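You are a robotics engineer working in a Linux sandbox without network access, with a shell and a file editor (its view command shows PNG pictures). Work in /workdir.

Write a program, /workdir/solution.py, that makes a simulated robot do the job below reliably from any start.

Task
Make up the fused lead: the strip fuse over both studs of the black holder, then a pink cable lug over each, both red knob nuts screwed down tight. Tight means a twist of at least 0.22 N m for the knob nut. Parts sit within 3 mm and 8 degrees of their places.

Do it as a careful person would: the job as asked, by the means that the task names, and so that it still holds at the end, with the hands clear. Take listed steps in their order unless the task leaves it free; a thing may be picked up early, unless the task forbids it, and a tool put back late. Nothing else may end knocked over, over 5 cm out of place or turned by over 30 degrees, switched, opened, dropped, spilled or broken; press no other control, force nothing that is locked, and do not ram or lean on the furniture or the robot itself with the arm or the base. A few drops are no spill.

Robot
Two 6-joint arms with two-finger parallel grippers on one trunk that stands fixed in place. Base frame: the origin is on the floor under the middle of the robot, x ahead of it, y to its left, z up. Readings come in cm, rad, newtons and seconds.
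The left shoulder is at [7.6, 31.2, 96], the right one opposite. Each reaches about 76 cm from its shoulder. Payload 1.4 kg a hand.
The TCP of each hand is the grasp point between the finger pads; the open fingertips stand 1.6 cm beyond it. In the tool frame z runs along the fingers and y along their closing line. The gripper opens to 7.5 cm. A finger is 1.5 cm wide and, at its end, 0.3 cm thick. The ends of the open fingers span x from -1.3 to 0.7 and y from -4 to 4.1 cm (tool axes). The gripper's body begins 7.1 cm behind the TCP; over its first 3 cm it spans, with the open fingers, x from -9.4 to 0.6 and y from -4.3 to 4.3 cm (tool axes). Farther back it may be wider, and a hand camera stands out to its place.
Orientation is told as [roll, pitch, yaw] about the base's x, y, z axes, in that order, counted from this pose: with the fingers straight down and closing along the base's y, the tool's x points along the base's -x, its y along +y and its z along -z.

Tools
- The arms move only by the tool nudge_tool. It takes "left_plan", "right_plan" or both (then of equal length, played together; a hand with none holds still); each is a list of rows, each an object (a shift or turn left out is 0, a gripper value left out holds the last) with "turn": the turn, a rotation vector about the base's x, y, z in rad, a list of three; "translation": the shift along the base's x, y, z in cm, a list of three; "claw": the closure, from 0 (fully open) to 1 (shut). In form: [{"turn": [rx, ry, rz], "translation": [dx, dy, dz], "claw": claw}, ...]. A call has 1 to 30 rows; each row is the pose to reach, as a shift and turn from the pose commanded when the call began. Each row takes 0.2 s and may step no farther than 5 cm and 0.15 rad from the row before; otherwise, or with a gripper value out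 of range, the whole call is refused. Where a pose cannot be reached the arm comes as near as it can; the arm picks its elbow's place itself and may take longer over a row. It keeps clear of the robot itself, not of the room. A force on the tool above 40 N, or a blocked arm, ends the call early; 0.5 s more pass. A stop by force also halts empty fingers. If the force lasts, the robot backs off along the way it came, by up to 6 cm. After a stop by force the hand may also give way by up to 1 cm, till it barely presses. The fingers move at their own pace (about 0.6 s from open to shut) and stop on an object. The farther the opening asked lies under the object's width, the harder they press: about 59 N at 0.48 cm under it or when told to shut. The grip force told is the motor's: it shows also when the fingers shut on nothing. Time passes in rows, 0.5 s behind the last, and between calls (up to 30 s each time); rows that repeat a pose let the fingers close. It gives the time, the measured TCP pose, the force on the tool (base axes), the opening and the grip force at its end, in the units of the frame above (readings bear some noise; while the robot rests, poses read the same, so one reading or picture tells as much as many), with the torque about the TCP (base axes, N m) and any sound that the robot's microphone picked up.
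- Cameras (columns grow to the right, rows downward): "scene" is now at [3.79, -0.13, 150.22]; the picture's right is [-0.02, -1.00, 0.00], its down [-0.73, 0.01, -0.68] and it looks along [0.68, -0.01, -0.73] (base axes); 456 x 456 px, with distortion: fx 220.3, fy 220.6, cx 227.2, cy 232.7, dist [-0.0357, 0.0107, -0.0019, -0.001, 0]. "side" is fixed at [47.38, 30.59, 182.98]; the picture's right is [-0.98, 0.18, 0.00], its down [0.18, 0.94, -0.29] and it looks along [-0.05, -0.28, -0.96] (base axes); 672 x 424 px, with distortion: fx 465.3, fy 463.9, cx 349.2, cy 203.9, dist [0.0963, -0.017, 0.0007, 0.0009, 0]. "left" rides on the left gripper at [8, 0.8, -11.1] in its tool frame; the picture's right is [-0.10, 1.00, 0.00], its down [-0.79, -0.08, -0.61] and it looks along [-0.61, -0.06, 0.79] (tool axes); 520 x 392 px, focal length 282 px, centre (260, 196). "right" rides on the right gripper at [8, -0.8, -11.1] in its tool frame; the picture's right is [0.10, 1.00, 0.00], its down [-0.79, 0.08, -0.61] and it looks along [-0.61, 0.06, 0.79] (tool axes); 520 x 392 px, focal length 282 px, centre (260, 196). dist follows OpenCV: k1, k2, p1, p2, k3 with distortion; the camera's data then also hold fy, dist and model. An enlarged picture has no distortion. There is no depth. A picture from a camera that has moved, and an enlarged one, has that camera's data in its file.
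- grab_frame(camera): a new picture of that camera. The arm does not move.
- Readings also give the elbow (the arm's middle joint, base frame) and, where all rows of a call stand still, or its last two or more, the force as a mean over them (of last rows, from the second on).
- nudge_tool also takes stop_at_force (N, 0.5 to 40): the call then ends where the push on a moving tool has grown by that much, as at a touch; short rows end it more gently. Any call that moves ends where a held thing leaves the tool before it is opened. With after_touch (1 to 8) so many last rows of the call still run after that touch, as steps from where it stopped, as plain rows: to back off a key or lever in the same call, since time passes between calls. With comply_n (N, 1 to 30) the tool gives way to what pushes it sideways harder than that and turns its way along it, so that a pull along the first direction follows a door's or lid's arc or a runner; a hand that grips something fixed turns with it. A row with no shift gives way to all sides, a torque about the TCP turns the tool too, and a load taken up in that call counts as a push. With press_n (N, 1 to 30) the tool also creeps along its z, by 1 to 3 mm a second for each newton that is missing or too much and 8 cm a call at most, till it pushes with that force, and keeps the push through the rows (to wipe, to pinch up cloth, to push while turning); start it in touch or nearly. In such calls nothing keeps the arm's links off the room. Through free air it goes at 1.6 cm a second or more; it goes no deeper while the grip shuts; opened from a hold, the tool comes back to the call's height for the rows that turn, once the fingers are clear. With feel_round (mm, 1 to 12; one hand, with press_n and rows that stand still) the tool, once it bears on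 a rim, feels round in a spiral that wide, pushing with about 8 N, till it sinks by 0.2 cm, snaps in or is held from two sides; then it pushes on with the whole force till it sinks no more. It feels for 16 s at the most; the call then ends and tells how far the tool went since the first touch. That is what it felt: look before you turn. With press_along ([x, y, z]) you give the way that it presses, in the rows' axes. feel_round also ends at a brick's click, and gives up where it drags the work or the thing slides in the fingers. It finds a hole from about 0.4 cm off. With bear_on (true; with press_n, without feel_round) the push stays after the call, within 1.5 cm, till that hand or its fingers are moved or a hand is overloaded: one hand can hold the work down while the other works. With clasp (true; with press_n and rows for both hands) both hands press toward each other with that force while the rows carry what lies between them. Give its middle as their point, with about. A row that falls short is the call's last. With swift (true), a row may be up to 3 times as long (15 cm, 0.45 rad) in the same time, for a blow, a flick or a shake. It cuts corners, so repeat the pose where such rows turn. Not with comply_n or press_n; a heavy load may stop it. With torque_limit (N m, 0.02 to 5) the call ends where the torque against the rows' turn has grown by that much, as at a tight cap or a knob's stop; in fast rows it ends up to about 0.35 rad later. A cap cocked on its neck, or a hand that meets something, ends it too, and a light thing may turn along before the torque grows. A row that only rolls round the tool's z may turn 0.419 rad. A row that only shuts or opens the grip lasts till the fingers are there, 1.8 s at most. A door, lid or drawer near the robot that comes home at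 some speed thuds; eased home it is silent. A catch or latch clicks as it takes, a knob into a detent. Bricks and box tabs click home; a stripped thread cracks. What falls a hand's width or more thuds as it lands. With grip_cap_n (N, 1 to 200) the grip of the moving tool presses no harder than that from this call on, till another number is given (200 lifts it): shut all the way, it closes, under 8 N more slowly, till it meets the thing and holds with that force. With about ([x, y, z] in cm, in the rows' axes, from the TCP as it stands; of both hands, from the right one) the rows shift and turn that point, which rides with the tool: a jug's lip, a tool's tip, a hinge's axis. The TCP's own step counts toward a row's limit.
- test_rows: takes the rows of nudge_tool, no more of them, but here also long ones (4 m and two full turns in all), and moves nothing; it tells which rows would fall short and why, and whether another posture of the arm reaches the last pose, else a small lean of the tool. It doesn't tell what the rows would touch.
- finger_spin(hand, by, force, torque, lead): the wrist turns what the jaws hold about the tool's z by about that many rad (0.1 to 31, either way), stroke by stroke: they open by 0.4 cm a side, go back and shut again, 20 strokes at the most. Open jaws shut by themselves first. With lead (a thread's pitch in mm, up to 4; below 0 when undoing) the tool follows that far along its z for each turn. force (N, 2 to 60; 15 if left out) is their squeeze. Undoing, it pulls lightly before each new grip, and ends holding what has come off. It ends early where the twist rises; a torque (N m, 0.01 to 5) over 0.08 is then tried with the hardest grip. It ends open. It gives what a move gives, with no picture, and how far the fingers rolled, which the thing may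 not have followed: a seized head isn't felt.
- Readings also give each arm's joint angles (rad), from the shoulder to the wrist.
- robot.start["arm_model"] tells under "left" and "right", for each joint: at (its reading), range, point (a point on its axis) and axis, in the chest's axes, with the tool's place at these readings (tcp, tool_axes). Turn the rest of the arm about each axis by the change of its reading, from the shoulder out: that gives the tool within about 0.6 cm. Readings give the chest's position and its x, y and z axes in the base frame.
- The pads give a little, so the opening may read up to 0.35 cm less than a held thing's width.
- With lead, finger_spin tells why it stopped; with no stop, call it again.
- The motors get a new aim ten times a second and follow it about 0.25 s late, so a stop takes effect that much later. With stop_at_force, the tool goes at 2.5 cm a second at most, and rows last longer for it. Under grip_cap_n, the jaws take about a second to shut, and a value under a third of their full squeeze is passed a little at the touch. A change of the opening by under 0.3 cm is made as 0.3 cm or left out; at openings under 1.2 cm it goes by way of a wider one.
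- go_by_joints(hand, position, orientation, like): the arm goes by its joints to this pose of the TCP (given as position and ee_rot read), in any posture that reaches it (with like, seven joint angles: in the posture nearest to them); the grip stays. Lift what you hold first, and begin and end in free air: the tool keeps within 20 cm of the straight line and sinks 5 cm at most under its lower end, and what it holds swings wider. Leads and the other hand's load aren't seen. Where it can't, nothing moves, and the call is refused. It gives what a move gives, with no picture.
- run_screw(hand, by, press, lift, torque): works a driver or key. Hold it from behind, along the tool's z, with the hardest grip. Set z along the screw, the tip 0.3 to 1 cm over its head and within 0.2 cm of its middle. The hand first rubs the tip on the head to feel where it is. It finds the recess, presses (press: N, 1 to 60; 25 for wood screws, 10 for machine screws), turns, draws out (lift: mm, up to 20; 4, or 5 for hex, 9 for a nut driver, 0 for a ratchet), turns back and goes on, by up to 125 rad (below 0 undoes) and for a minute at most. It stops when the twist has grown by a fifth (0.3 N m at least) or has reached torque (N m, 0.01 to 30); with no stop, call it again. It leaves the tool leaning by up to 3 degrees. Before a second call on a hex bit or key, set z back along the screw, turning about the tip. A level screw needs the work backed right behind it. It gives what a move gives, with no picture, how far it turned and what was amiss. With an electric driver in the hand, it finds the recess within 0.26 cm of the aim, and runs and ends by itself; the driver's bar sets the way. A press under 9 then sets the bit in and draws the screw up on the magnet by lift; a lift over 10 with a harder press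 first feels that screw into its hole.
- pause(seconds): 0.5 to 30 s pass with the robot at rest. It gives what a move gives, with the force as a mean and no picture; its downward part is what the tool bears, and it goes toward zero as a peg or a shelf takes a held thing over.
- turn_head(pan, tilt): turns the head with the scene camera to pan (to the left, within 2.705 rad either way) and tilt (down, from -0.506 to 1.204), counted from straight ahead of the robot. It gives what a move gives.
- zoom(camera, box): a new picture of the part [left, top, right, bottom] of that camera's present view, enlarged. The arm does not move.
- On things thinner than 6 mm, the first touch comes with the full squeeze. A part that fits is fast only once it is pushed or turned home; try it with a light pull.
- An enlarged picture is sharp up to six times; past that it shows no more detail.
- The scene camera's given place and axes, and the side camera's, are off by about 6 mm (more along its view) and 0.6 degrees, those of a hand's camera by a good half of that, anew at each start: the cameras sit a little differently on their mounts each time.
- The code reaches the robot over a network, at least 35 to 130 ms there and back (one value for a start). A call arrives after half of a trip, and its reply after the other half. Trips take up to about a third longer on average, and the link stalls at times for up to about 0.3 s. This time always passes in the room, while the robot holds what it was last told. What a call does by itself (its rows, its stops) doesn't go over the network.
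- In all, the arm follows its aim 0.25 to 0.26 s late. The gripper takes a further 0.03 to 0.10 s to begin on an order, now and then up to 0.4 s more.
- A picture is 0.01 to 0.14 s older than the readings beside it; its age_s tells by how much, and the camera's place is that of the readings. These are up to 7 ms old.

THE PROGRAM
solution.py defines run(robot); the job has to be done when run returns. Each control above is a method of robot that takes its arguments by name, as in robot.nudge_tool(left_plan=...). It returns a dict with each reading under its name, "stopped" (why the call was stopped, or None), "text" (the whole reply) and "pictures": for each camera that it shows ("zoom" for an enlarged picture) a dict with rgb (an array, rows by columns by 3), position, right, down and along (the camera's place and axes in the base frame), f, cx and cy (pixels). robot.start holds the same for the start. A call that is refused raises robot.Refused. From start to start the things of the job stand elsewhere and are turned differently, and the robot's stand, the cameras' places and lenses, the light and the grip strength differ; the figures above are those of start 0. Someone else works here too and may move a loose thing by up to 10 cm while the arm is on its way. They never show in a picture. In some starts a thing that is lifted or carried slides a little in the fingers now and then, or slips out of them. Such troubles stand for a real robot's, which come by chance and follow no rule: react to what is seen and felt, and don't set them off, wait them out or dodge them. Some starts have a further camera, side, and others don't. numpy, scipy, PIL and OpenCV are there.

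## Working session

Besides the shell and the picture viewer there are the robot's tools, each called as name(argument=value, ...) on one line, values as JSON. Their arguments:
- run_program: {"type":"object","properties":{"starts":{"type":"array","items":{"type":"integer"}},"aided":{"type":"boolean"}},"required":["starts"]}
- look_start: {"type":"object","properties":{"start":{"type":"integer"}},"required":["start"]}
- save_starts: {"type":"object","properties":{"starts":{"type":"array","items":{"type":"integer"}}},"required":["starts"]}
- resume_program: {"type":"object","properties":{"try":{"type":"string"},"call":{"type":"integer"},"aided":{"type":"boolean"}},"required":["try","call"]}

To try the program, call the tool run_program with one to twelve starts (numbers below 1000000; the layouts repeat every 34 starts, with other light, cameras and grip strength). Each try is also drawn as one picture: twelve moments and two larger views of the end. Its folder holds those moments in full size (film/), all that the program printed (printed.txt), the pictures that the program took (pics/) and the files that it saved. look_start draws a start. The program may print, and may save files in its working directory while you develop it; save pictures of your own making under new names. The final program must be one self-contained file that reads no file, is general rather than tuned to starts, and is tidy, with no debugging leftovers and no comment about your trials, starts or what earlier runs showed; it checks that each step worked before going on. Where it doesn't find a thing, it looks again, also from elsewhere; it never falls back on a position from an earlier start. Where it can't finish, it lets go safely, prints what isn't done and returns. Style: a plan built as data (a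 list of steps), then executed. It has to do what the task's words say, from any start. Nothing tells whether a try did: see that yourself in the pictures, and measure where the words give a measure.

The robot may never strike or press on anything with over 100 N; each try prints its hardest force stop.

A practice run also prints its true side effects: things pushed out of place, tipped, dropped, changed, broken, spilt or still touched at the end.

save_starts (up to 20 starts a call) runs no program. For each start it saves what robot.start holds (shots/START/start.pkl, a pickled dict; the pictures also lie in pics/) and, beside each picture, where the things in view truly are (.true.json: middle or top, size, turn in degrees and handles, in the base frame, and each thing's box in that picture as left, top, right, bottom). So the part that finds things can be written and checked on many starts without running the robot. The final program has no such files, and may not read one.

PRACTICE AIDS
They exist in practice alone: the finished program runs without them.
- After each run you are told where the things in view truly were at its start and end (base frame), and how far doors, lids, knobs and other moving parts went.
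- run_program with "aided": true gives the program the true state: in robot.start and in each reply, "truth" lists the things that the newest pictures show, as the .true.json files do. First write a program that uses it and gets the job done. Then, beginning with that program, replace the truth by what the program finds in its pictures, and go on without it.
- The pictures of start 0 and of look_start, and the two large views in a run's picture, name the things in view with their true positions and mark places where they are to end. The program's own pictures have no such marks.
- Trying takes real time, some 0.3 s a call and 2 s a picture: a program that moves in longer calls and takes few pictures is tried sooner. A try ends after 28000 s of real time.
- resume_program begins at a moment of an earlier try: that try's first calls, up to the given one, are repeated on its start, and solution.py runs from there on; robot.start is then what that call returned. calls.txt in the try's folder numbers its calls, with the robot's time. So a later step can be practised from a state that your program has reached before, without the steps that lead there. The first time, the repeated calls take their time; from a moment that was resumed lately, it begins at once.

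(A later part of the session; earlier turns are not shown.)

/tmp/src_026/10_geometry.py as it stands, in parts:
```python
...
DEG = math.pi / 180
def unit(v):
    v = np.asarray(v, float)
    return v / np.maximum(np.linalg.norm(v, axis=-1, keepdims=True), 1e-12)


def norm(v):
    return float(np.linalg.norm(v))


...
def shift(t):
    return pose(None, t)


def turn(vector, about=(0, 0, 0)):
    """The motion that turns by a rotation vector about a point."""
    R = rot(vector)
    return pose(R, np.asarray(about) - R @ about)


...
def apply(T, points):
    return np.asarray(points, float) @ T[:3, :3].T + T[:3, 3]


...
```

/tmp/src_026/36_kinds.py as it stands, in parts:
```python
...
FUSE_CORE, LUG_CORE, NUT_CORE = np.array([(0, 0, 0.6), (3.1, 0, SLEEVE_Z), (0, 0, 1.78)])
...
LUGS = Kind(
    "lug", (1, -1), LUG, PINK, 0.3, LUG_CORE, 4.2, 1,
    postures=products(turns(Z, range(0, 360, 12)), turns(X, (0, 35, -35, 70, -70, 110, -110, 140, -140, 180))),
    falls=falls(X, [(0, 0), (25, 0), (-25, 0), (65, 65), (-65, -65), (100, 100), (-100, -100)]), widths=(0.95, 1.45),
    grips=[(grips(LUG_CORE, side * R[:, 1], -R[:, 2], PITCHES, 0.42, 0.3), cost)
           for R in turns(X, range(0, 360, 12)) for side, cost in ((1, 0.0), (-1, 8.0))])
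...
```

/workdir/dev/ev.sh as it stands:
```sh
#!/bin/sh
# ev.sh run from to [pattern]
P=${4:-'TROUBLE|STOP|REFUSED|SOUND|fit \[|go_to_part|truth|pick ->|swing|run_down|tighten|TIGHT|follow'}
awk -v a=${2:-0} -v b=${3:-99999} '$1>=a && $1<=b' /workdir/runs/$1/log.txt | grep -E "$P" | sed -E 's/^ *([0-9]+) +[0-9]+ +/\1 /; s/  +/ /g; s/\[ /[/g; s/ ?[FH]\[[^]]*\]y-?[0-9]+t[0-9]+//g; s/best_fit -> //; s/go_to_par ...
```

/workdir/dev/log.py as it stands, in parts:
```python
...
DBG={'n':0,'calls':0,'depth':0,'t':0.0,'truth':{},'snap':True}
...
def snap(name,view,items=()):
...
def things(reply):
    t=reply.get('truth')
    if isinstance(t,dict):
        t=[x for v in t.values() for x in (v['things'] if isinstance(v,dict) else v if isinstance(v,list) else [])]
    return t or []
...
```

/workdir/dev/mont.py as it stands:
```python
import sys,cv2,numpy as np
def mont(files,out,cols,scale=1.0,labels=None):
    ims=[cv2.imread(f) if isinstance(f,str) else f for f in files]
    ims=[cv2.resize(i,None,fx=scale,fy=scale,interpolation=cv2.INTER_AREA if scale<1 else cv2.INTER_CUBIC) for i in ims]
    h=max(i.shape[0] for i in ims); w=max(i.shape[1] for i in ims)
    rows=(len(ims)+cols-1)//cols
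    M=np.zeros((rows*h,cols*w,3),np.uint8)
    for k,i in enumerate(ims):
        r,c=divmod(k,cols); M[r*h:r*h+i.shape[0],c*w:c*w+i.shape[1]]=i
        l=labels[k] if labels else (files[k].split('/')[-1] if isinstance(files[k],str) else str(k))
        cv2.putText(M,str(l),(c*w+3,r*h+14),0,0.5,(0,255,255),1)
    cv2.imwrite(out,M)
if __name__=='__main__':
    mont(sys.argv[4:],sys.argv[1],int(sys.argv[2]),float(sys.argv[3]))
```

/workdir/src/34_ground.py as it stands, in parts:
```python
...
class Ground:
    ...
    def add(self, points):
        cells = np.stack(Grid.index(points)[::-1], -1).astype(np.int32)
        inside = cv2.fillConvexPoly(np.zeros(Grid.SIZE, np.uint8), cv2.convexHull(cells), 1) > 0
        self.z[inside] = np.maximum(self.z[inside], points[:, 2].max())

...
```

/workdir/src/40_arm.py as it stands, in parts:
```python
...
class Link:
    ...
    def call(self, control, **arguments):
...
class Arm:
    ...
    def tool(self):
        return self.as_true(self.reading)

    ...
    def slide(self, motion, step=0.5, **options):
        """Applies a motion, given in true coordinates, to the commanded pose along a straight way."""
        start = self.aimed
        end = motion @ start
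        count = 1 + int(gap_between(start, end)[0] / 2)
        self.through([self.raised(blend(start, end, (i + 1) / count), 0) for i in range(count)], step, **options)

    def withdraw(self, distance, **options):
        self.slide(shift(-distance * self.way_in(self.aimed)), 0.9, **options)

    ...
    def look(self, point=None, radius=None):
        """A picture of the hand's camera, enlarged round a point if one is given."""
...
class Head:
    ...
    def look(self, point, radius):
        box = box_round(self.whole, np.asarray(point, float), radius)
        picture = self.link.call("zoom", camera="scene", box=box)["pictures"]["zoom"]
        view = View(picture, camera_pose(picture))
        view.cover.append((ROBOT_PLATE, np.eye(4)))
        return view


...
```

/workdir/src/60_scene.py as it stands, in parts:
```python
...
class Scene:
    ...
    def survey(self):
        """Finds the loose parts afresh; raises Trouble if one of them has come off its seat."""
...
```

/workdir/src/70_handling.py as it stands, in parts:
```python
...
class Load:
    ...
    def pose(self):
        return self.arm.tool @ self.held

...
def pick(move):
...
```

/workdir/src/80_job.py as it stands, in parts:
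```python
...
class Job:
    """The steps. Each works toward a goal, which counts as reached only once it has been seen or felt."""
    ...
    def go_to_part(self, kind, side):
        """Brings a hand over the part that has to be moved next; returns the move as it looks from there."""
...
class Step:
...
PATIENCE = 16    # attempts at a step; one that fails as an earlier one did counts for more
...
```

```bash
cd /workdir && awk '$1>=455 && $1<=564' runs/027_start1032/log.txt | grep -v -E 'settle|find_holder|truth' | cut -c1-170 | sed -E 's/^ *([0-9]+) +[0-9]+ +/\1 /' | head -70
```

```text
456 best_fit -> d157 lug [ 38.45 -10.87  83.73] y-91 t1 tr0.86 ERR[-0.04  0.08 -0.05] true y-90 t1
456 measure -> gap 1.15 slip [-0.08 -0.02  0.08] [-0.34  2.61 -0.3 ]
458 best_fit -> d159 lug [ 38.27 -11.    83.2 ] y-92 t2 tr0.85 ERR[-0.13  0.04 -0.13] true y-90 t2
458 measure -> gap 1.15 slip [-0.06 -0.02  0.13] [-0.38  3.8  -0.3 ]
458 off_seat -> [ 0.07 -0.21  1.41]
459 line_up 
464 best_fit -> d161 lug [ 38.19 -10.62  84.89] y-90 t1 tr0.84 ERR[-0.07  0.12 -0.1 ] true y-89 t0
464 measure -> gap 1.15 slip [-0.04 -0.01  0.08] [-0.44  5.12 -0.25]
467 best_fit -> d163 lug [ 38.21 -10.82  83.96] y-92 t0 tr0.85 ERR[-0.09  0.04 -0.11] true y-90 t1
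467 measure -> gap 1.15 slip [-0.08 -0.02  0.13] [-0.99  4.94 -0.43]
470 best_fit -> d165 lug [ 38.12 -10.61  83.83] y-91 t0 tr0.85 ERR[-0.06  0.05 -0.04] true y-90 t2
470 measure -> gap 1.15 slip [-0.08 -0.02  0.14] [-0.89  5.17 -0.27]
472 best_fit -> d167 lug [ 38.19 -10.65  82.34] y-91 t2 tr0.81 ERR[-0.11 -0.    0.04] true y-90 t2
472 measure -> gap 1.15 slip [-0.12 -0.03  0.23] [-0.49  5.89 -0.7 ]
472 off_seat -> [-0.01  0.14  0.55]
473 release 
476 check_seat lug -1
477 best_fit -> d169 lug [ 38.17 -10.64  82.67] y-95 t9 tr0.66 ERR[ 0.13  0.56 -0.45] true y-86 t27
477 off_seat -> [-0.03  0.15  0.88]
477 check_seat -> ok
477 CKPT
477 fit ['nut', 1]
477 survey 
481 best_fit -> d170 nut [38.3  -4.79 82.92] y19 t0 tr0.10 ERR[7.15 3.05 3.52] true y-71 t0
482 best_fit -> d171 nut [ 38.2  -10.78  83.1 ] y31 t0 tr0.09 ERR[ 7.05 -2.94  3.7 ] true y-71 t0
483 best_fit -> d172 lug [38.71 -4.68 81.83] y92 t7 tr0.86 ERR[ 0.44 -0.   -0.64] true y90 t8
484 best_fit -> d173 lug [ 38.12 -11.27  82.63] y-97 t129 tr0.77 ERR[ 0.57 -0.03 -1.4 ] true y-86 t27
485 best_fit -> d174 nut [30.97 -7.72 79.65] y46 t0 tr0.96 ERR[-0.18  0.12  0.25] true y-71 t0
486 best_fit -> d175 nut [27.22 -2.69 79.59] y51 t1 tr0.96 ERR[-0.05  0.16  0.19] true y53 t0
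486 survey -> loose ['nut', 'nut'] seated [('fuse', 0), ('lug', 1), ('lug', -1)]
486 next_move -> nut right from [30.97 -7.7  82.62] lean0 side0 x106body FIT [38.3  -4.69 85.94] lean0 side0 x-1cam c0.3
486 approach nut right from [30.97 -7.7  82.62] lean0 side0 x106body FIT [38.3  -4.69 85.94] lean0 side0 x-1cam c0.3
488 best_fit -> d176 nut [30.49 -7.53 79.16] y48 t1 tr0.94 ERR[-0.65  0.3  -0.24] true y-71 t0
488 approach -> skew [-0.67  0.22  0.  ]
488 go_to_part -> nut right from [30.52 -7.55 82.13] lean1 side0 x108cam FIT [38.3  -4.69 85.94] lean0 side0 x-1cam c-0.5
488 pick 
494 best_fit -> d177 nut [30.63 -7.72 79.06] y48 t2 tr0.89 ERR[-0.48  0.13 -0.34] true y-71 t0
498 reach_for -> short 0.01
499 pick -> gap 2.73 f 57.3
501 best_fit -> d178 nut [30.09 -8.53 82.12] y47 t4 tr0.83 ERR[-0.49  0.15 -0.38] true y-71 t2
501 measure -> gap 2.73 slip [ 0.02  0.02 -0.12] [ 0.02 -0.11 -0.36]
501 put_on 
502 line_up 
507 best_fit -> d180 nut [38.58 -4.79 85.22] y-62 t1 tr0.87 ERR[0.03 0.06 0.02] true y180 t0
507 measure -> gap 2.73 slip [ 0.   -0.01 -0.08] [-0.15 -0.67 -0.55]
514 best_fit -> d182 nut [38.33 -4.7  84.09] y-61 t1 tr0.84 ERR[ 0.07  0.02 -0.01] true y180 t1
514 measure -> gap 2.73 slip [ 0.   -0.02 -0.07] [ 0.09 -0.64 -0.29]
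516 best_fit -> d184 nut [38.3  -4.7  82.94] y-62 t0 tr0.82 ERR[ 0.05  0.03 -0.06] true y180 t0
516 measure -> gap 2.73 slip [ 0.  -0.  -0.1] [-0.27 -0.39 -0.84]
516 off_seat -> [ 0.01 -0.02 -0.03]
517 release 
522 best_fit -> d185 nut [38.3  -4.69 82.73] y-2 t0 tr0.83 ERR[ 0.05  0.05 -0.17] true y121 t0
522 best_fit -> d186 lug [38.3  -4.7  82.22] y40 t6 tr0.67 ERR[0.07 0.11 0.27] true y39 t16
522 swing -> 1 -49.6 nut height 0.53
522 CKPT
522 fit ['nut', -1]
522 survey 
525 best_fit -> d187 nut [38.3  -4.69 82.72] y-2 t0 tr0.83 ERR[ 0.05  0.05 -0.18] true y121 t0
525 best_fit -> d188 lug [38.3  -4.7  82.22] y40 t6 tr0.67 ERR[0.06 0.11 0.27] true y39 t16
526 best_fit -> d189 nut [ 38.2  -10.79  83.05] y31 t0 tr0.09 ERR[-0.05 -6.06  0.15] true y121 t0
527 best_fit -> d190 lug [ 38.09 -11.3   82.63] y-96 t130 tr0.77 ERR[ 0.66 -0.05 -1.43] true y-86 t27
528 best_fit -> d191 lug [37.49 -4.33 82.48] y38 t68 tr0.61 ERR[-0.39 -0.06  0.32] true y39 t16
528 best_fit -> d192 lug [ 38.39 -11.43  82.08] y-96 t21 tr0.76 ERR[ 0.23 -0.13 -0.8 ] true y-86 t27
529 best_fit -> d193 lug [38.24 -4.4  81.13] y39 t69 tr0.62 ERR[ 0.34 -0.12 -0.95] true y39 t16
529 best_fit -> d194 lug [ 38.1  -11.31  82.61] y-96 t129 tr0.77 ERR[ 0.66 -0.06 -1.43] true y-86 t27
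530 best_fit -> d195 nut [27.23 -2.68 79.59] y51 t1 tr0.96 ERR[-0.05  0.16  0.19] true y53 t0
530 survey -> loose ['nut'] seated [('fuse', 0), ('lug', 1), ('lug', -1), ('nut', 1)]
530 next_move -> nut right from [27.16 -2.66 82.56] lean1 side-0 x-9cam FIT [ 38.2  -10.79  85.94] lean0 side-0 x-1cam c0.2
530 approach nut right from [27.16 -2.66 82.56] lean1 side-0 x-9cam FIT [ 38.2  -10.79  85.94] lean0 side-0 x-1cam c0.2
532 best_fit -> d196 nut [26.78 -2.59 79.71] y51 t2 tr0.98 ERR[-0.44  0.27  0.31] true y53 t0
```

```bash
cd /workdir && R=runs/027_start1032; python3 dev/mont.py /tmp/m.png 3 0.95 $R/d167*.jpg $R/d169*.jpg $R/d173*.jpg $(ls $R/pics/47[89]_zoom.png $R/pics/480_zoom.png 2>/dev/null | tail -1) $(ls $R/pics/55[0-9]_zoom.png | tail -1) $(ls $R/pics/56[0-9]_zoom.png | tail -1)
```

```text
(no output)
```

View /tmp/m.png

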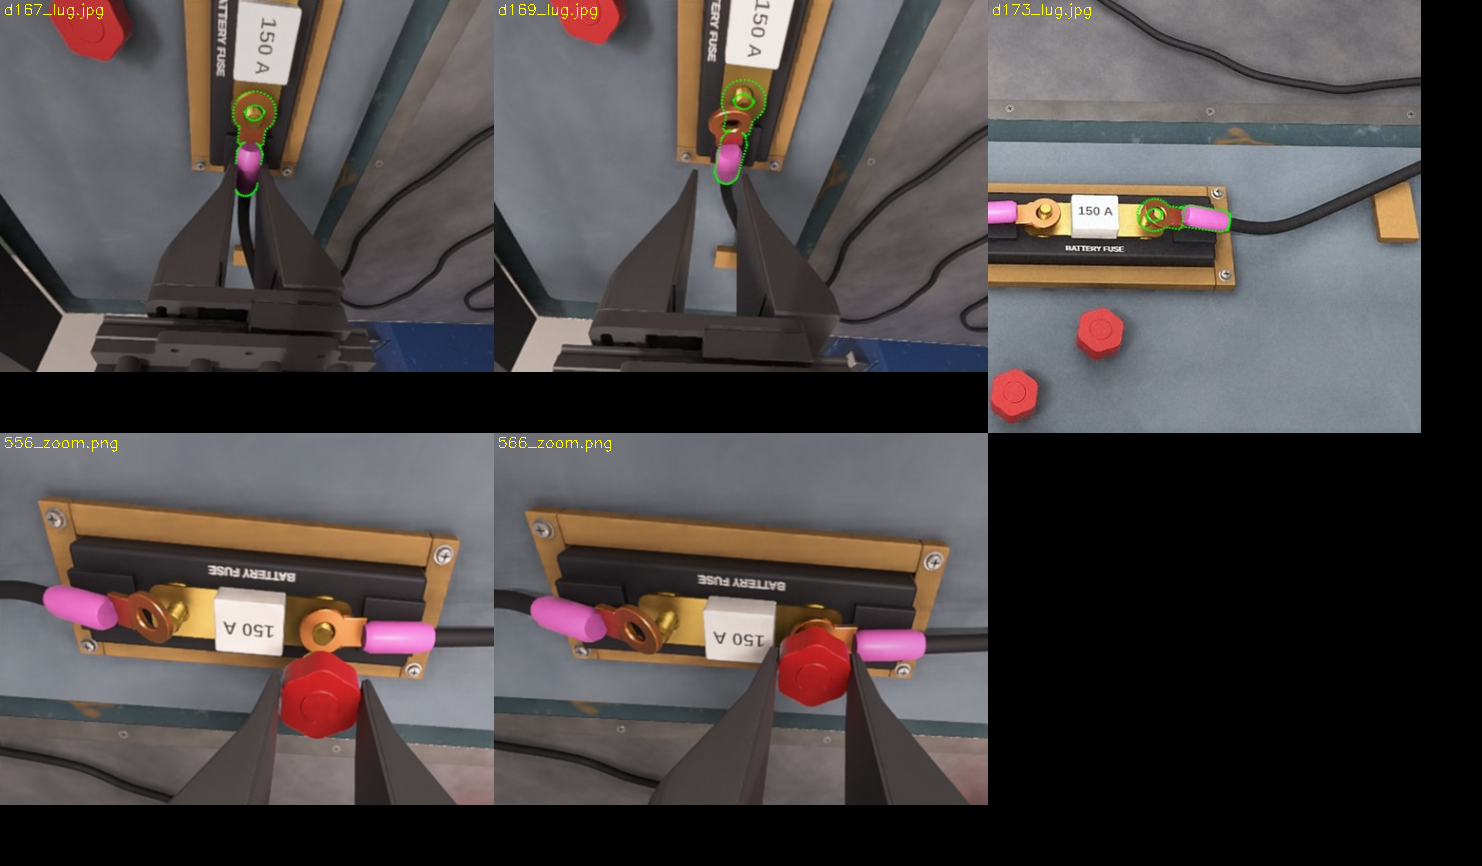

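```bash
cd /workdir
cat mk.sh; cat > dev/e1.py <<'E'

RESUME=('027_start1034',126)
def cab(job,tag):
    sc=job.scene; v=sc.head.look(DBG['at'],16); n=snap(tag,v)
    ts=things(sc.link.latest_any)
    L=[t for t in ts if 'ring lug' in t['name']]; C=[t for t in ts if 'power cable' in t['name']]
    l=min(L,key=lambda t:norm(np.array(t['centre'])-DBG['arm'].tool[:3,3])); c=min(C,key=lambda t:min(norm(np.array(p)-l['centre']) for p in t['corners']))
    print(n,tag,l['centre'],l['yaw'],l['tilt'],'cable',c['centre'],c['corners'],flush=True)
def exp(job):
    sc=DBG['scene']=job.scene; sc.survey()
    move=job.go_to_part(LUGS,-1); arm=DBG['arm']=move.arm; DBG['at']=move.part.core-8*Y+4*Z
    cab(job,'start')
    load=pick(move); cab(job,'picked')
    arm.withdraw(4,rest=2); cab(job,'up4')
    arm.slide(shift(6*Z),rest=3); cab(job,'up10')
    sc.link.call('pause',seconds=5); cab(job,'wait')
    arm.slide(shift(8*Z-8*X),rest=3); DBG['at']+=6*Z-8*X; cab(job,'up18')
    core=apply(load.pose,LUG_CORE); ax=load.pose[:3,0]
    s=np.sign(load.pose[2,1])
    for i in range(3):
        arm.slide(turn(-s*25*DEG*ax,core),rest=3); cab(job,f'roll{25*i+25}')
    arm.slide(turn(s*40*DEG*ax,core),rest=3); cab(job,'back')
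    side=unit(np.cross(Z,ax))
    arm.slide(turn(35*DEG*side,core),rest=3); cab(job,'pitchdown')
    arm.slide(turn(-35*DEG*side,core),rest=3); cab(job,'pitchback')
    job.marks.add('x')
PLAN=[Step('exp','x',exp)]; PATIENCE=1
Job.clear_hands=lambda j:None
E
./mk.sh dev/log.py dev/e1.py
```

```text
#!/bin/sh
# usage: mk.sh [dev files...]  -> solution.py
cd /workdir; cat src/[0-8]*.py "$@" > solution.py
```

resume_program(try="027_start1034", call=126, aided=true)

```text
start 1034: the program ran to its end; ended at 272 s after 42 calls; force stops 0; side effects: fh lug1 is still touched; picture: runs/028_start1034/film.png
truly, at the start (base frame, cm): strip fuse middle [39.5, -22.0, 80.9], turned -90.0 degrees; crimped ring lug middle [47.9, 22.7, 78.7], turned -90.0 degrees; crimped ring lug middle [20.4, -6.2, 80.0], turned 92.0 degrees; knob nut middle [30.7, -17.3, 80.6], turned -20.0 degrees; knob nut middle [29.5, 16.1, 80.6], turned -106.0 degrees; short power cable middle [19.9, 4.8, 79.9]; strip fuse holder middle [37.5, -3.0, 81.3], turned -90.0 degrees; fused lead pallet middle [32.0, -3.0, 79.1], turned -90.0 degrees; short power cable middle [48.0, 11.7, 78.5]; direction switch middle [56.1, 19.1, 82.6], slid to 0.0 (shut 0.0, open 0.9); electric screwdriver middle [56.5, 18.8, 80.2], turned -83.0 degrees; torque ring middle [55.0, 28.8, 80.2], turned to -0.0 degrees (shut -60.0, open 60.0); screwdriver trigger middle [58.1, 23.7, 80.2], turned to -0.0 degrees (shut 0.0, open 6.0); screwdriver bit middle [54.5, 32.9, 80.2], turned to -0.0 degrees (shut 0.0, open 360.0); air screwdriver bit middle [60.5, 30.1, 78.8], turned to -0.0 degrees (shut 0.0, open 360.0); screwdriver cord middle [63.6, -21.8, 78.5]
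truly, at the end (base frame, cm): strip fuse middle [37.6, -3.0, 82.2], turned -90.0 degrees; crimped ring lug middle [55.7, 20.2, 99.4], turned -95.0 degrees; crimped ring lug middle [37.5, 1.8, 82.9], turned 90.0 degrees; knob nut middle [30.7, -17.3, 80.6], turned -20.0 degrees; knob nut middle [29.5, 16.1, 80.6], turned -106.0 degrees; short power cable middle [54.8, 9.2, 98.5]; direction switch middle [56.1, 19.1, 82.6], slid to 0.0 (shut 0.0, open 0.9); electric screwdriver middle [56.5, 18.8, 80.2], turned -83.0 degrees; coiled air hose middle [75.3, 19.7, 104.0]; screwdriver trigger middle [58.1, 23.7, 80.2], turned to -0.0 degrees (shut 0.0, open 6.0); torque ring middle [55.0, 28.8, 80.2], turned to -0.0 degrees (shut -60.0, open 60.0); screwdriver bit middle [54.5, 32.9, 80.2], turned to -0.0 degrees (shut 0.0, open 360.0); air screwdriver bit middle [60.5, 30.1, 78.8], turned to -0.0 degrees (shut 0.0, open 360.0); small panel lug middle [68.0, 20.9, 78.2], turned -171.0 degrees; short power cable middle [37.6, 12.7, 81.0]; air screwdriver middle [70.3, 30.5, 78.8], turned 2.0 degrees
truly, parts that move: direction switch slides from 0 (shut) to 9 (open) mm: 0 at the start, 0 to 0 on the way, 0 at the end; torque ring turns from -60 (shut) to 60 (open) degrees: -0 at the start, -0 to -0 on the way, -0 at the end; screwdriver trigger turns from 0 (shut) to 6 (open) degrees: -0 at the start, -0 to -0 on the way, -0 at the end; screwdriver bit turns from 0 (shut) to 360 (open) degrees: -0 at the start, -0 to -0 on the way, -0 at the end; air screwdriver bit turns from 0 (shut) to 360 (open) degrees: -0 at the start, -0 to -0 on the way, -0 at the end
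d007 start [47.9, 22.7, 78.7] -90.0 116 cable [48.0, 11.7, 78.5] [[48.1, 3.5, 78.4], [47.9, 20.0, 78.6], [47.9, 20.0, 78.6], [48.1, 3.5, 78.4]]
d009 picked [48.1, 22.7, 78.8] -91.0 110 cable [48.1, 11.7, 78.5] [[48.1, 3.4, 78.4], [48.1, 19.9, 78.6], [48.1, 19.9, 78.6], [48.1, 3.4, 78.4]]
d010 up4 [47.3, 22.7, 81.7] -92.0 111 cable [47.1, 11.7, 80.9] [[47.0, 3.5, 80.1], [47.2, 19.9, 81.6], [47.2, 19.9, 81.6], [47.0, 3.5, 80.1]]
d011 up10 [46.2, 22.7, 86.6] -92.0 109 cable [46.0, 11.8, 85.8] [[45.8, 3.5, 85.0], [46.1, 20.0, 86.5], [46.1, 20.0, 86.5], [45.8, 3.5, 85.0]]
d012 wait [46.2, 22.7, 86.6] -92.0 109 cable [46.0, 11.8, 85.8] [[45.7, 3.5, 84.9], [46.1, 20.0, 86.5], [46.1, 20.0, 86.5], [45.7, 3.5, 84.9]]
d013 up18 [39.2, 22.3, 96.1] -93.0 111 cable [38.8, 11.3, 95.3] [[39.1, 19.6, 95.9], [39.1, 19.6, 95.9], [38.3, 3.1, 94.6], [38.3, 3.1, 94.6]]
d014 roll25 [38.6, 22.2, 96.3] -95.0 87 cable [37.9, 11.3, 95.3] [[38.4, 19.5, 96.1], [38.4, 19.5, 96.1], [37.3, 3.1, 94.3], [37.3, 3.1, 94.3]]
d015 roll50 [45.9, 21.0, 95.3] -96.0 79 cable [44.9, 10.1, 94.2] [[45.6, 18.3, 95.1], [45.6, 18.3, 95.1], [44.1, 2.0, 93.3], [44.1, 2.0, 93.3]]
d016 roll75 [54.6, 20.0, 89.6] -97.0 90 cable [53.4, 9.1, 88.8] [[54.2, 17.2, 89.5], [54.2, 17.2, 89.5], [52.5, 0.9, 88.0], [52.5, 0.9, 88.0]]
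d017 back [55.7, 20.2, 99.5] -95.0 128 cable [54.9, 9.2, 98.8] [[55.5, 17.4, 99.4], [55.5, 17.4, 99.4], [54.3, 1.0, 98.1], [54.3, 1.0, 98.1]]
d018 pitchdown [55.4, 18.0, 100.5] -94.0 122 cable [55.0, 9.2, 93.9] [[55.2, 15.8, 98.9], [55.2, 15.8, 98.9], [54.6, 2.7, 88.8], [54.6, 2.7, 88.8]]
d019 pitchback [55.7, 20.2, 99.4] -95.0 128 cable [54.8, 9.2, 98.5] [[55.5, 17.4, 99.2], [55.5, 17.4, 99.2], [54.1, 1.1, 97.6], [54.1, 1.1, 97.6]]
The fused lead is made up.
[calls 168 time 272 real 105]
```

```bash
cd /workdir
dev/ev.sh 027_start1049 60 900 | cut -c1-170 | head -40; cat runs/027_start1049/printed.txt | tail -5
```

```text
66 pick -> gap 2.2 f 53.1
91 truth L[29.6,-22.6,80.4]y93t57 L[33.9,-37.9,80.1]y-63t2 N[43.9,-4.8,80.6]y-112t0 N[32.9,12.4,80.6]y-88t0
91 fit ['lug', 1]
99 truth L[29.6,-22.6,80.4]y93t57 L[33.9,-37.9,80.1]y-63t2 N[43.9,-4.8,80.6]y-112t0 N[32.9,12.4,80.6]y-88t0
101 lug right from [34.2 -37.9 81.3] lean4 side2 x-62body FIT [37.5 -7. 83.6] lean0 side0 x90cam c-0.5
110 pick -> gap 1.1 f 53.0
135 truth L[29.6,-22.6,80.4]y93t57 L[37.5,-8.2,82.9]y89t8 N[43.9,-4.8,80.6]y-112t0 N[32.9,12.4,80.6]y-88t0
135 fit ['lug', -1]
143 truth L[29.6,-22.6,80.4]y93t57 L[37.5,-8.2,82.9]y89t8 N[43.9,-4.8,80.6]y-112t0 N[32.9,12.4,80.6]y-88t0
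145 lug right from [29.2 -20.5 81.2] lean11 side10 x93body REST [29.0 -5.1 81.5] lean23 side-23 x90body c3.1
154 pick -> gap 1.2 f 53.6
162 fit ['lug', -1]
170 truth L[28.7,-6.3,80.3]y86t7 L[37.5,-8.2,82.9]y89t8 N[43.9,-4.8,80.6]y-112t0 N[32.9,12.4,80.6]y-88t0
173 lug right from [28.8 -5.0 81.0] lean7 side6 x86body FIT [37.4 -19.3 83.6] lean0 side-0 x-90cam c-0.4
184 pick -> gap 1.1 f 53.1
212 truth L[37.1,-18.0,83.3]y-88t21 L[37.5,-8.2,82.9]y89t8 N[43.9,-4.8,80.6]y-112t0 N[32.9,12.4,80.6]y-88t0
212 fit ['nut', 1]
221 truth L[37.1,-18.0,83.3]y-88t21 L[37.5,-8.2,82.9]y89t8 N[43.9,-4.8,80.6]y-112t0 N[32.9,12.4,80.6]y-88t0
224 nut right from [44.7 -5.9 82.3] lean8 side-1 x69cam FIT [37.4 -10.2 85.9] lean9 side-0 x60cam c-0.5
235 pick -> gap 2.7 f 52.9
255 truth L[37.0,-17.9,83.3]y-88t21 L[37.5,-8.2,82.9]y89t8 N[37.5,-9.9,84.1]y-178t0 N[32.9,12.4,80.6]y-88t0
255 swing -> 1 -0.9 nut height 0.55
255 fit ['nut', -1]
262 truth L[37.0,-17.9,83.3]y-88t21 L[37.5,-8.2,82.9]y89t8 N[37.5,-9.9,84.1]y-178t0 N[32.9,12.4,80.6]y-88t0
265 nut right from [33. 11.2 82.3] lean20 side-1 x34cam FIT [37.2 -16.4 85.8] lean18 side0 x40cam c-0.2
274 pick -> gap 2.6 f 53.0
300 TROUBLE in swing : the nut is not on its stud
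302 fit ['nut', -1]
309 truth L[37.4,-17.9,83.3]y-90t19 L[37.5,-8.2,82.9]y89t8 N[37.5,-9.9,84.1]y-178t0 N[52.4,-19.3,79.6]y-67t162
309 TROUBLE in next_move : no nut is to be seen within reach
311 fit ['nut', -1]
318 truth L[37.4,-17.9,83.3]y-90t19 L[37.5,-8.2,82.9]y89t8 N[37.5,-9.9,84.1]y-178t0 N[52.4,-19.3,79.6]y-67t162
318 TROUBLE in next_move : no nut is to be seen within reach
320 fit ['nut', -1]
327 truth L[37.4,-17.9,83.3]y-90t19 L[37.5,-8.2,82.9]y89t8 N[37.5,-9.9,84.1]y-178t0 N[52.4,-19.3,79.6]y-67t162
327 TROUBLE in next_move : no nut is to be seen within reach
329 fit ['nut', -1]
336 truth L[37.4,-17.9,83.3]y-90t19 L[37.5,-8.2,82.9]y89t8 N[37.5,-9.9,84.1]y-178t0 N[52.4,-19.3,79.6]y-67t162
336 TROUBLE in next_move : no nut is to be seen within reach
338 fit ['nut', -1]
Trying to start a nut on the right stud: no nut is to be seen within reach.
Trying to start a nut on the right stud: no nut is to be seen within reach.
Trying to start a nut on the right stud: no nut is to be seen within reach.
Not done: start a nut on the right stud.
[calls 349 time 519 real 709]
```

```bash
cd /workdir && awk '($1>=205 && $1<=212) || ($1>=285 && $1<=300)' runs/027_start1049/log.txt | grep -v -E 'settle|find_holder|truth' | cut -c1-150 | sed -E 's/^ *([0-9]+) +[0-9]+ +/\1 /' | head -40; dev/ev.sh 027_start1049 0 66 | cut -c1-170
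```

```text
205 best_fit -> d072 lug [ 37.51 -16.16  83.81] y-90 t1 tr0.91 ERR[ 0.   -0.1  -0.26] true y-90 t1
205 measure -> gap 1.15 slip [-0.13 -0.    0.02] [-1.92  1.61 -0.03]
207 best_fit -> d074 lug [ 37.54 -16.19  82.23] y-90 t1 tr0.90 ERR[-0.07 -0.13 -0.15] true y-90 t1
207 measure -> gap 1.15 slip [-0.16 -0.01  0.06] [-1.88  1.57 -0.11]
207 off_seat -> [0.05 0.01 0.44]
208 release 
211 check_seat lug -1
212 best_fit -> d076 lug [ 37.46 -16.29  82.36] y-94 t13 tr0.69 ERR[ 0.17  0.   -0.66] true y-88 t21
212 off_seat -> [-0.03 -0.09  0.58]
212 check_seat -> ok
212 CKPT
212 fit ['nut', 1]
212 survey 
289 best_fit -> d108 nut [ 37.55 -16.28  83.85] y40 t1 tr0.77 ERR[ 0.04 -0.01 -0.05] true y-79 t1
289 measure -> gap 2.62 slip [-0.12  0.01 -0.07] [-0.96  0.22  0.71]
292 best_fit -> d110 nut [ 37.47 -16.2   83.79] y40 t0 tr0.79 ERR[-0.02 -0.05 -0.01] true y-78 t1
292 measure -> gap 2.62 slip [-0.14 -0.   -0.05] [-0.86  0.44 -0.46]
294 best_fit -> d112 nut [ 37.68 -16.12  83.31] y42 t0 tr0.77 ERR[-0.01 -0.06  0.01] true y-75 t1
294 measure -> gap 2.58 slip [-0.08 -0.   -0.04] [-1.19  0.79  1.92]
294 off_seat -> [0.19 0.08 0.34]
295 release 
300 best_fit -> d113 nut [ 37.49 -16.33  82.64] y32 t0 tr0.11 ERR[-0.01 -6.28 -0.26] true y-178 t0
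300 TROUBLE in swing : the nut is not on its stud
300 clear_hands []
21 fit ['fuse', 0]
28 truth L[26.3,-19.0,80.0]y47t0 L[33.9,-37.9,80.1]y-63t2 N[43.9,-4.8,80.6]y-112t0 N[32.9,12.4,80.6]y-88t0
30 lug right from [27.2 -17.8 81.1] lean2 side2 x47cam REST [29.4 -21.1 81.2] lean0 side-0 x90cam c1.6
39 pick -> gap 1.1 f 53.2
47 fit ['fuse', 0]
55 truth L[29.6,-22.6,80.4]y93t57 L[33.9,-37.9,80.1]y-63t2 N[43.9,-4.8,80.6]y-112t0 N[32.9,12.4,80.6]y-88t0
57 fuse right from [39.0 -30.8 82.4] lean3 side0 x-90body FIT [37.4 -13.1 83.4] lean0 side0 x90cam c0.0
66 pick -> gap 2.2 f 53.1
```

```bash
cd /workdir && W=150 dev/ev.sh 027_start73 0 1900 'TROUBLE|STOP|REFUSED|swing|TIGHT|follow|straighten|FIT|truth' | grep -v -E 'next_move|approach' | awk '!/truth/ || NR%3==0' | tail -48
```

```text
631 swing -> -1 -46.7 nut height -0.22
631 swing_lug 50
638 follow -> right [36.9 -15.0 83.2] lean0 side0 x44body .. [42. -17.0 83.2] lean0 side0 x93body miss [-2.7 1.1 -0.2] gap1.24
640 straighten [-1]
642 swing -> -1 -46.2 nut height -0.19
642 swing_lug 49
647 follow -> right [36.9 -15.0 83.2] lean0 side0 x44body .. [42. -17.0 83.2] lean0 side0 x93body miss [-2.8 1.3 -0.2] gap1.27
649 straighten [-1]
651 truth L[41.2,-12.3,82.5]y-134t0 L[42.6,-3.3,82.5]y85t0 N[42.5,-11.1,83.4]y-168t0 N[42.5,-5.0,83.4]y101t0
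651 swing -> -1 -46.3 nut height -0.21
651 swing_lug 49
658 follow -> right [36.9 -15.0 83.2] lean0 side0 x44body .. [42. -17.0 83.2] lean0 side0 x93body miss [-2.7 1.3 -0.2] gap1.21
660 straighten [-1]
662 swing -> -1 -46.1 nut height -0.20
662 swing_lug 49
667 follow -> right [36.9 -15.1 83.2] lean0 side0 x44body .. [42. -17.0 83.2] lean0 side0 x93body miss [-2.7 1.2 -0.3] gap1.27
669 straighten [-1]
671 swing -> -1 -46.1 nut height -0.20
671 swing_lug 49
676 follow -> right [36.9 -15.1 83.2] lean0 side0 x44body .. [42. -17.0 83.2] lean0 side0 x93body miss [-2.6 1.1 -0.3] gap1.3
678 straighten [-1]
680 truth L[41.2,-12.3,82.5]y-134t0 L[42.6,-3.3,82.5]y85t0 N[42.5,-11.1,83.4]y-168t0 N[42.5,-5.0,83.4]y101t0
680 swing -> -1 -45.9 nut height -0.20
680 swing_lug 49
685 follow -> right [37. -15.1 83.2] lean0 side0 x44body .. [42. -17.0 83.2] lean0 side0 x93body miss [-2.7 1.2 -0.2] gap1.24
687 straighten [-1]
689 swing -> -1 -45.4 nut height -0.17
689 swing_lug 48
696 follow -> right [37.0 -15.1 83.2] lean0 side0 x45body .. [42. -17.0 83.2] lean0 side0 x93body miss [-2.7 1.2 -0.3] gap1.3
698 straighten [-1]
700 swing -> -1 -45.5 nut height -0.19
700 swing_lug 48
707 follow -> right [37.0 -15.1 83.2] lean0 side0 x45body .. [42. -17.0 83.2] lean0 side0 x93body miss [-2.7 1.2 -0.2] gap1.24
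709 straighten [-1]
711 truth L[41.2,-12.3,82.5]y-133t0 L[42.6,-3.3,82.5]y85t0 N[42.5,-11.1,83.4]y-168t0 N[42.5,-5.0,83.4]y101t0
711 swing -> -1 -45.3 nut height -0.20
711 swing_lug 48
718 follow -> right [37.0 -15.1 83.2] lean0 side0 x45body .. [42. -17.0 83.2] lean0 side0 x93body miss [-2.7 1.2 -0.2] gap1.3
720 straighten [-1]
722 swing -> -1 -45.1 nut height -0.18
722 swing_lug 48
727 follow -> right [37.0 -15.1 83.2] lean0 side0 x45body .. [42. -17.0 83.2] lean0 side0 x93body miss [-2.7 1.2 -0.2] gap1.24
731 truth L[41.3,-12.3,82.5]y-133t0 L[42.6,-3.3,82.5]y85t0 N[42.5,-11.1,83.4]y-168t0 N[42.5,-5.0,83.4]y101t0
731 swing -> -1 -44.8 nut height -0.16
744 stroke -> TIGHT gap2.6 tw 0.3 0.5 n37.2 drift[0. 0. 0.]
748 truth L[41.2,-12.3,82.5]y-133t0 L[42.6,-3.3,82.5]y85t0 N[42.5,-11.1,83.4]y165t0 N[42.5,-5.0,83.4]y101t0
748 swing -> -1 -45.3 nut height -0.19
754 truth L[41.2,-12.3,82.5]y-133t0 L[42.6,-3.3,82.5]y85t0 N[42.5,-11.1,83.4]y165t0 N[42.5,-5.0,83.4]y101t0
```

```bash
cd /workdir && W=150 dev/ev.sh 027_start73 470 632 'TROUBLE|STOP|REFUSED|swing|TIGHT|follow|straighten|truth|back|run_down' | grep -v -E 'next_move|approach' | tail -32; R=runs/027_start73; awk '$1>=629 && $1<=642' $R/log.txt | grep -o 'd[0-9][0-9][0-9] [a-z]*' | head; ls $R/film
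```

```text
573 swing -> -1 -124.5 nut height -0.20
573 swing_lug 127
578 follow -> right [36.2 -6.9 83.2] lean0 side-0 x-34body .. [42. -17.0 83.2] lean0 side0 x93body miss [-2.4 1.1 -0.3] gap1.27
580 straighten [-1]
582 truth L[41.2,-12.3,82.5]y-135t0 L[42.6,-3.3,82.5]y86t0 N[42.5,-11.1,83.4]y-168t0 N[42.5,-5.0,83.4]y101t0
582 swing -> -1 -47.1 nut height -0.20
582 swing_lug 50
589 follow -> right [36.9 -15.0 83.2] lean0 side0 x43body .. [42. -17.0 83.2] lean0 side0 x93body miss [-2.7 1.2 -0.3] gap1.3
591 straighten [-1]
593 truth L[41.2,-12.3,82.5]y-135t0 L[42.6,-3.3,82.5]y86t0 N[42.5,-11.1,83.4]y-168t0 N[42.5,-5.0,83.4]y101t0
593 swing -> -1 -47.3 nut height -0.22
593 swing_lug 50
600 follow -> right [36.8 -15. 83.2] lean0 side0 x43body .. [42. -17.0 83.2] lean0 side0 x93body miss [-2.7 1.2 -0.4 ] gap1.27
602 straighten [-1]
604 truth L[41.2,-12.3,82.5]y-135t0 L[42.6,-3.3,82.5]y86t0 N[42.5,-11.1,83.4]y-169t0 N[42.5,-5.0,83.4]y101t0
604 swing -> -1 -47.2 nut height -0.23
604 swing_lug 50
609 follow -> right [36.9 -15. 83.2] lean0 side0 x43body .. [42. -17.0 83.2] lean0 side0 x93body miss [-2.7 1.3 -0.2] gap1.3
611 straighten [-1]
613 truth L[41.2,-12.3,82.5]y-135t0 L[42.6,-3.3,82.5]y86t0 N[42.5,-11.1,83.4]y-168t0 N[42.5,-5.0,83.4]y101t0
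613 swing -> -1 -46.9 nut height -0.22
613 swing_lug 50
618 follow -> right [36.9 -15.0 83.2] lean0 side0 x43body .. [42. -17.0 83.2] lean0 side0 x93body miss [-2.8 1.1 -0.3] gap1.24
620 straighten [-1]
622 truth L[41.2,-12.3,82.5]y-135t0 L[42.6,-3.3,82.5]y85t0 N[42.5,-11.1,83.4]y-169t0 N[42.5,-5.0,83.4]y101t0
622 swing -> -1 -46.8 nut height -0.21
622 swing_lug 50
627 follow -> right [36.9 -15.0 83.2] lean0 side0 x43body .. [42. -17.0 83.2] lean0 side0 x93body miss [-2.7 1.3 -0.3 ] gap1.3
629 straighten [-1]
631 truth L[41.2,-12.3,82.5]y-134t0 L[42.6,-3.3,82.5]y85t0 N[42.5,-11.1,83.4]y-169t0 N[42.5,-5.0,83.4]y101t0
631 swing -> -1 -46.7 nut height -0.22
631 swing_lug 50
d152 nut
d153 lug
d154 m
d155 nut
d156 lug
00_0s.png
01_54s.png
02_108s.png
03_164s.png
04_255s.png
05_390s.png
06_605s.png
07_791s.png
08_976s.png
09_1143s.png
10_1409s.png
11_1667s.png
```

```bash
cd /workdir && R=runs/027_start73; awk '$1>=470 && $1<=573' $R/log.txt | grep -E 'stroke|back|ease' | tail -8 | cut -c1-140; python3 dev/mont.py /tmp/m.png 3 1.0 $R/d153*.jpg $R/d154*.jpg $R/film/10_1409s.png
```

```text
 542   1177   stroke ->  gap2.7 tw 0.08 0.03 0.11 0.10 n33.00 drift[-0.12  0.1   0.27]
 547   1189   stroke ->  gap2.76 tw 0.08 0.06 0.08 0.06 n34.00 drift[-0.15  0.17  0.22]
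 552   1201   stroke ->  gap2.6 tw 0.08 0.10 0.08 0.08 n35.00 drift[-0.15  0.17  0.17]
 557   1212   stroke ->  gap2.7 tw 0.09 0.08 0.10 0.08 n36.00 drift[-0.12  0.09  0.16]
 562   1224   stroke ->  gap2.73 tw 0.06 0.08 0.34 0.29 n37.00 drift[-0.1   0.13  0.21]
 566   1234   stroke -> TIGHT gap2.54 tw 0.08 0.34 0.29 0.40 0.10 0.67 n37.75 drift[-0.11  0.14  0.17]
 566   1234   ease 1
 568   1239     turn_knob -> back -0.07 gap2.54
```

View /tmp/m.png

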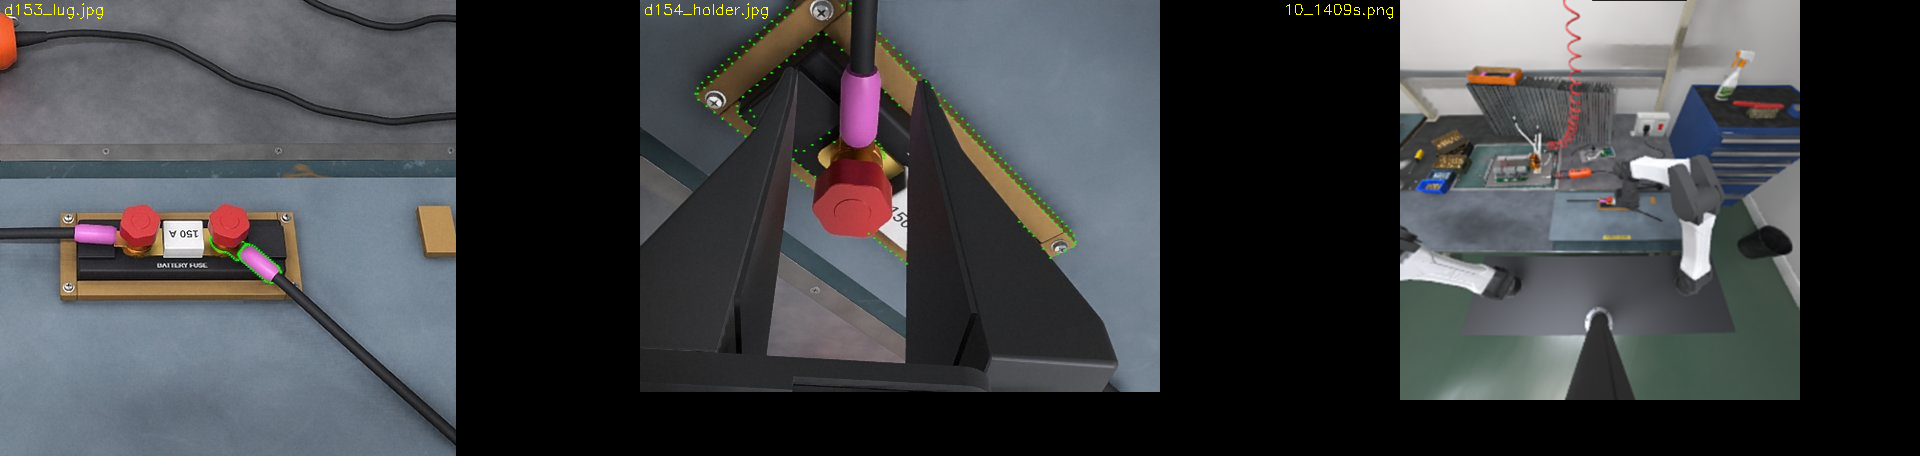

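```bash
cd /workdir
R=runs/027_start1030; dev/ev.sh 027_start1030 0 900 | cut -c1-150 | tail -22 | head -14; n=$(grep -m1 'no longer' $R/log.txt | awk '{print $1}'); awk -v n=$n '$1>=n-14 && $1<=n' $R/log.txt | grep -v -E 'settle|find_holder|truth' | cut -c1-190 | sed -E 's/^ *([0-9]+) +[0-9]+ +/\1 /' | tail -16
```

```text
230 TROUBLE in pick : the nut is no longer where it was
236 fit ['nut', -1]
244 truth L[37.4,-7.8,83.0]y-89t14 L[37.9,1.7,82.9]y78t8 N[17.5,-10.8,79.3]y95t90 N[37.5,0.0,84.1]y161t0
247 nut left from [16.8 -11.4 80.2] lean20 side3 x6body REST [29.2 12.8 81.7] lean18 side0 x60body c8.9
251 TROUBLE in pick : the nut is no longer where it was
257 fit ['nut', -1]
265 truth L[37.4,-7.8,83.0]y-89t14 L[37.9,1.7,82.9]y78t8 N[17.5,-10.8,79.3]y95t90 N[37.5,0.0,84.1]y161t0
268 nut left from [16.7 -11.3 80.1] lean20 side2 x6body REST [29.2 12.8 81.7] lean18 side0 x60body c10.4
272 TROUBLE in pick : the nut is no longer where it was
278 fit ['nut', -1]
286 truth L[37.4,-7.8,83.0]y-89t14 L[37.9,1.7,82.9]y78t8 N[17.5,-10.8,79.3]y95t90 N[37.5,0.0,84.1]y161t0
289 nut left from [16.7 -11.4 80.1] lean20 side4 x7body REST [29.2 12.8 81.7] lean18 side0 x60body c12.0
295 TROUBLE in pick : the nut is no longer where it was
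301 fit ['nut', -1]
219 best_fit -> d081 lug [36.26 -0.31 82.51] y77 t63 tr0.66 ERR[-0.22  0.04 -0.03] true y78 t8
219 best_fit -> d082 lug [37.47 -6.76 81.92] y-95 t7 tr0.89 ERR[ 0.29 -0.28 -0.48] true y-89 t14
220 best_fit -> d083 lug [36.29 -0.32 82.52] y77 t64 tr0.66 ERR[-0.2   0.03 -0.03] true y78 t8
220 best_fit -> d084 lug [37.49 -6.76 81.9 ] y-95 t6 tr0.90 ERR[ 0.31 -0.28 -0.51] true y-89 t14
221 best_fit -> d085 nut [ 17.95 -11.43  79.22] y-85 t89 tr0.83 ERR[-0.29 -0.27 -0.05] true y95 t90
221 survey -> loose ['nut'] seated [('fuse', 0), ('lug', 1), ('lug', -1), ('nut', 1)]
221 next_move -> nut left from [ 16.57 -11.54  80.39] lean19 side-0 x5body REST [29.26 12.87 81.76] lean18 side0 x60body c8.4
221 approach nut left from [ 16.57 -11.54  80.39] lean19 side-0 x5body REST [29.26 12.87 81.76] lean18 side0 x60body c8.4
224 best_fit -> d086 nut [ 18.11 -11.25  79.01] y-85 t88 tr0.66 ERR[-0.13 -0.1  -0.25] true y95 t90
224 best_fit -> d087 nut [ 18.11 -11.25  78.98] y-85 t88 tr0.66 ERR[-0.13 -0.1  -0.29] true y95 t90
224 approach -> skew [0.12 0.2  0.  ]
224 go_to_part -> nut left from [ 16.75 -11.47  80.18] lean20 side5 x7body REST [29.26 12.87 81.76] lean18 side0 x60body c7.5
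224 pick 
230 best_fit -> d088 nut [ 18.02 -11.22  79.26] y-85 t88 tr0.26 ERR[-0.22 -0.08  0.  ] true y95 t90
230 TROUBLE in pick : the nut is no longer where it was
230 clear_hands []
```

```bash
cd /workdir && R=runs/027_start1030; python3 dev/mont.py /tmp/m.png 3 0.8 $R/d085*.jpg $R/d086*.jpg $R/d088*.jpg
```

```text
(no output)
```

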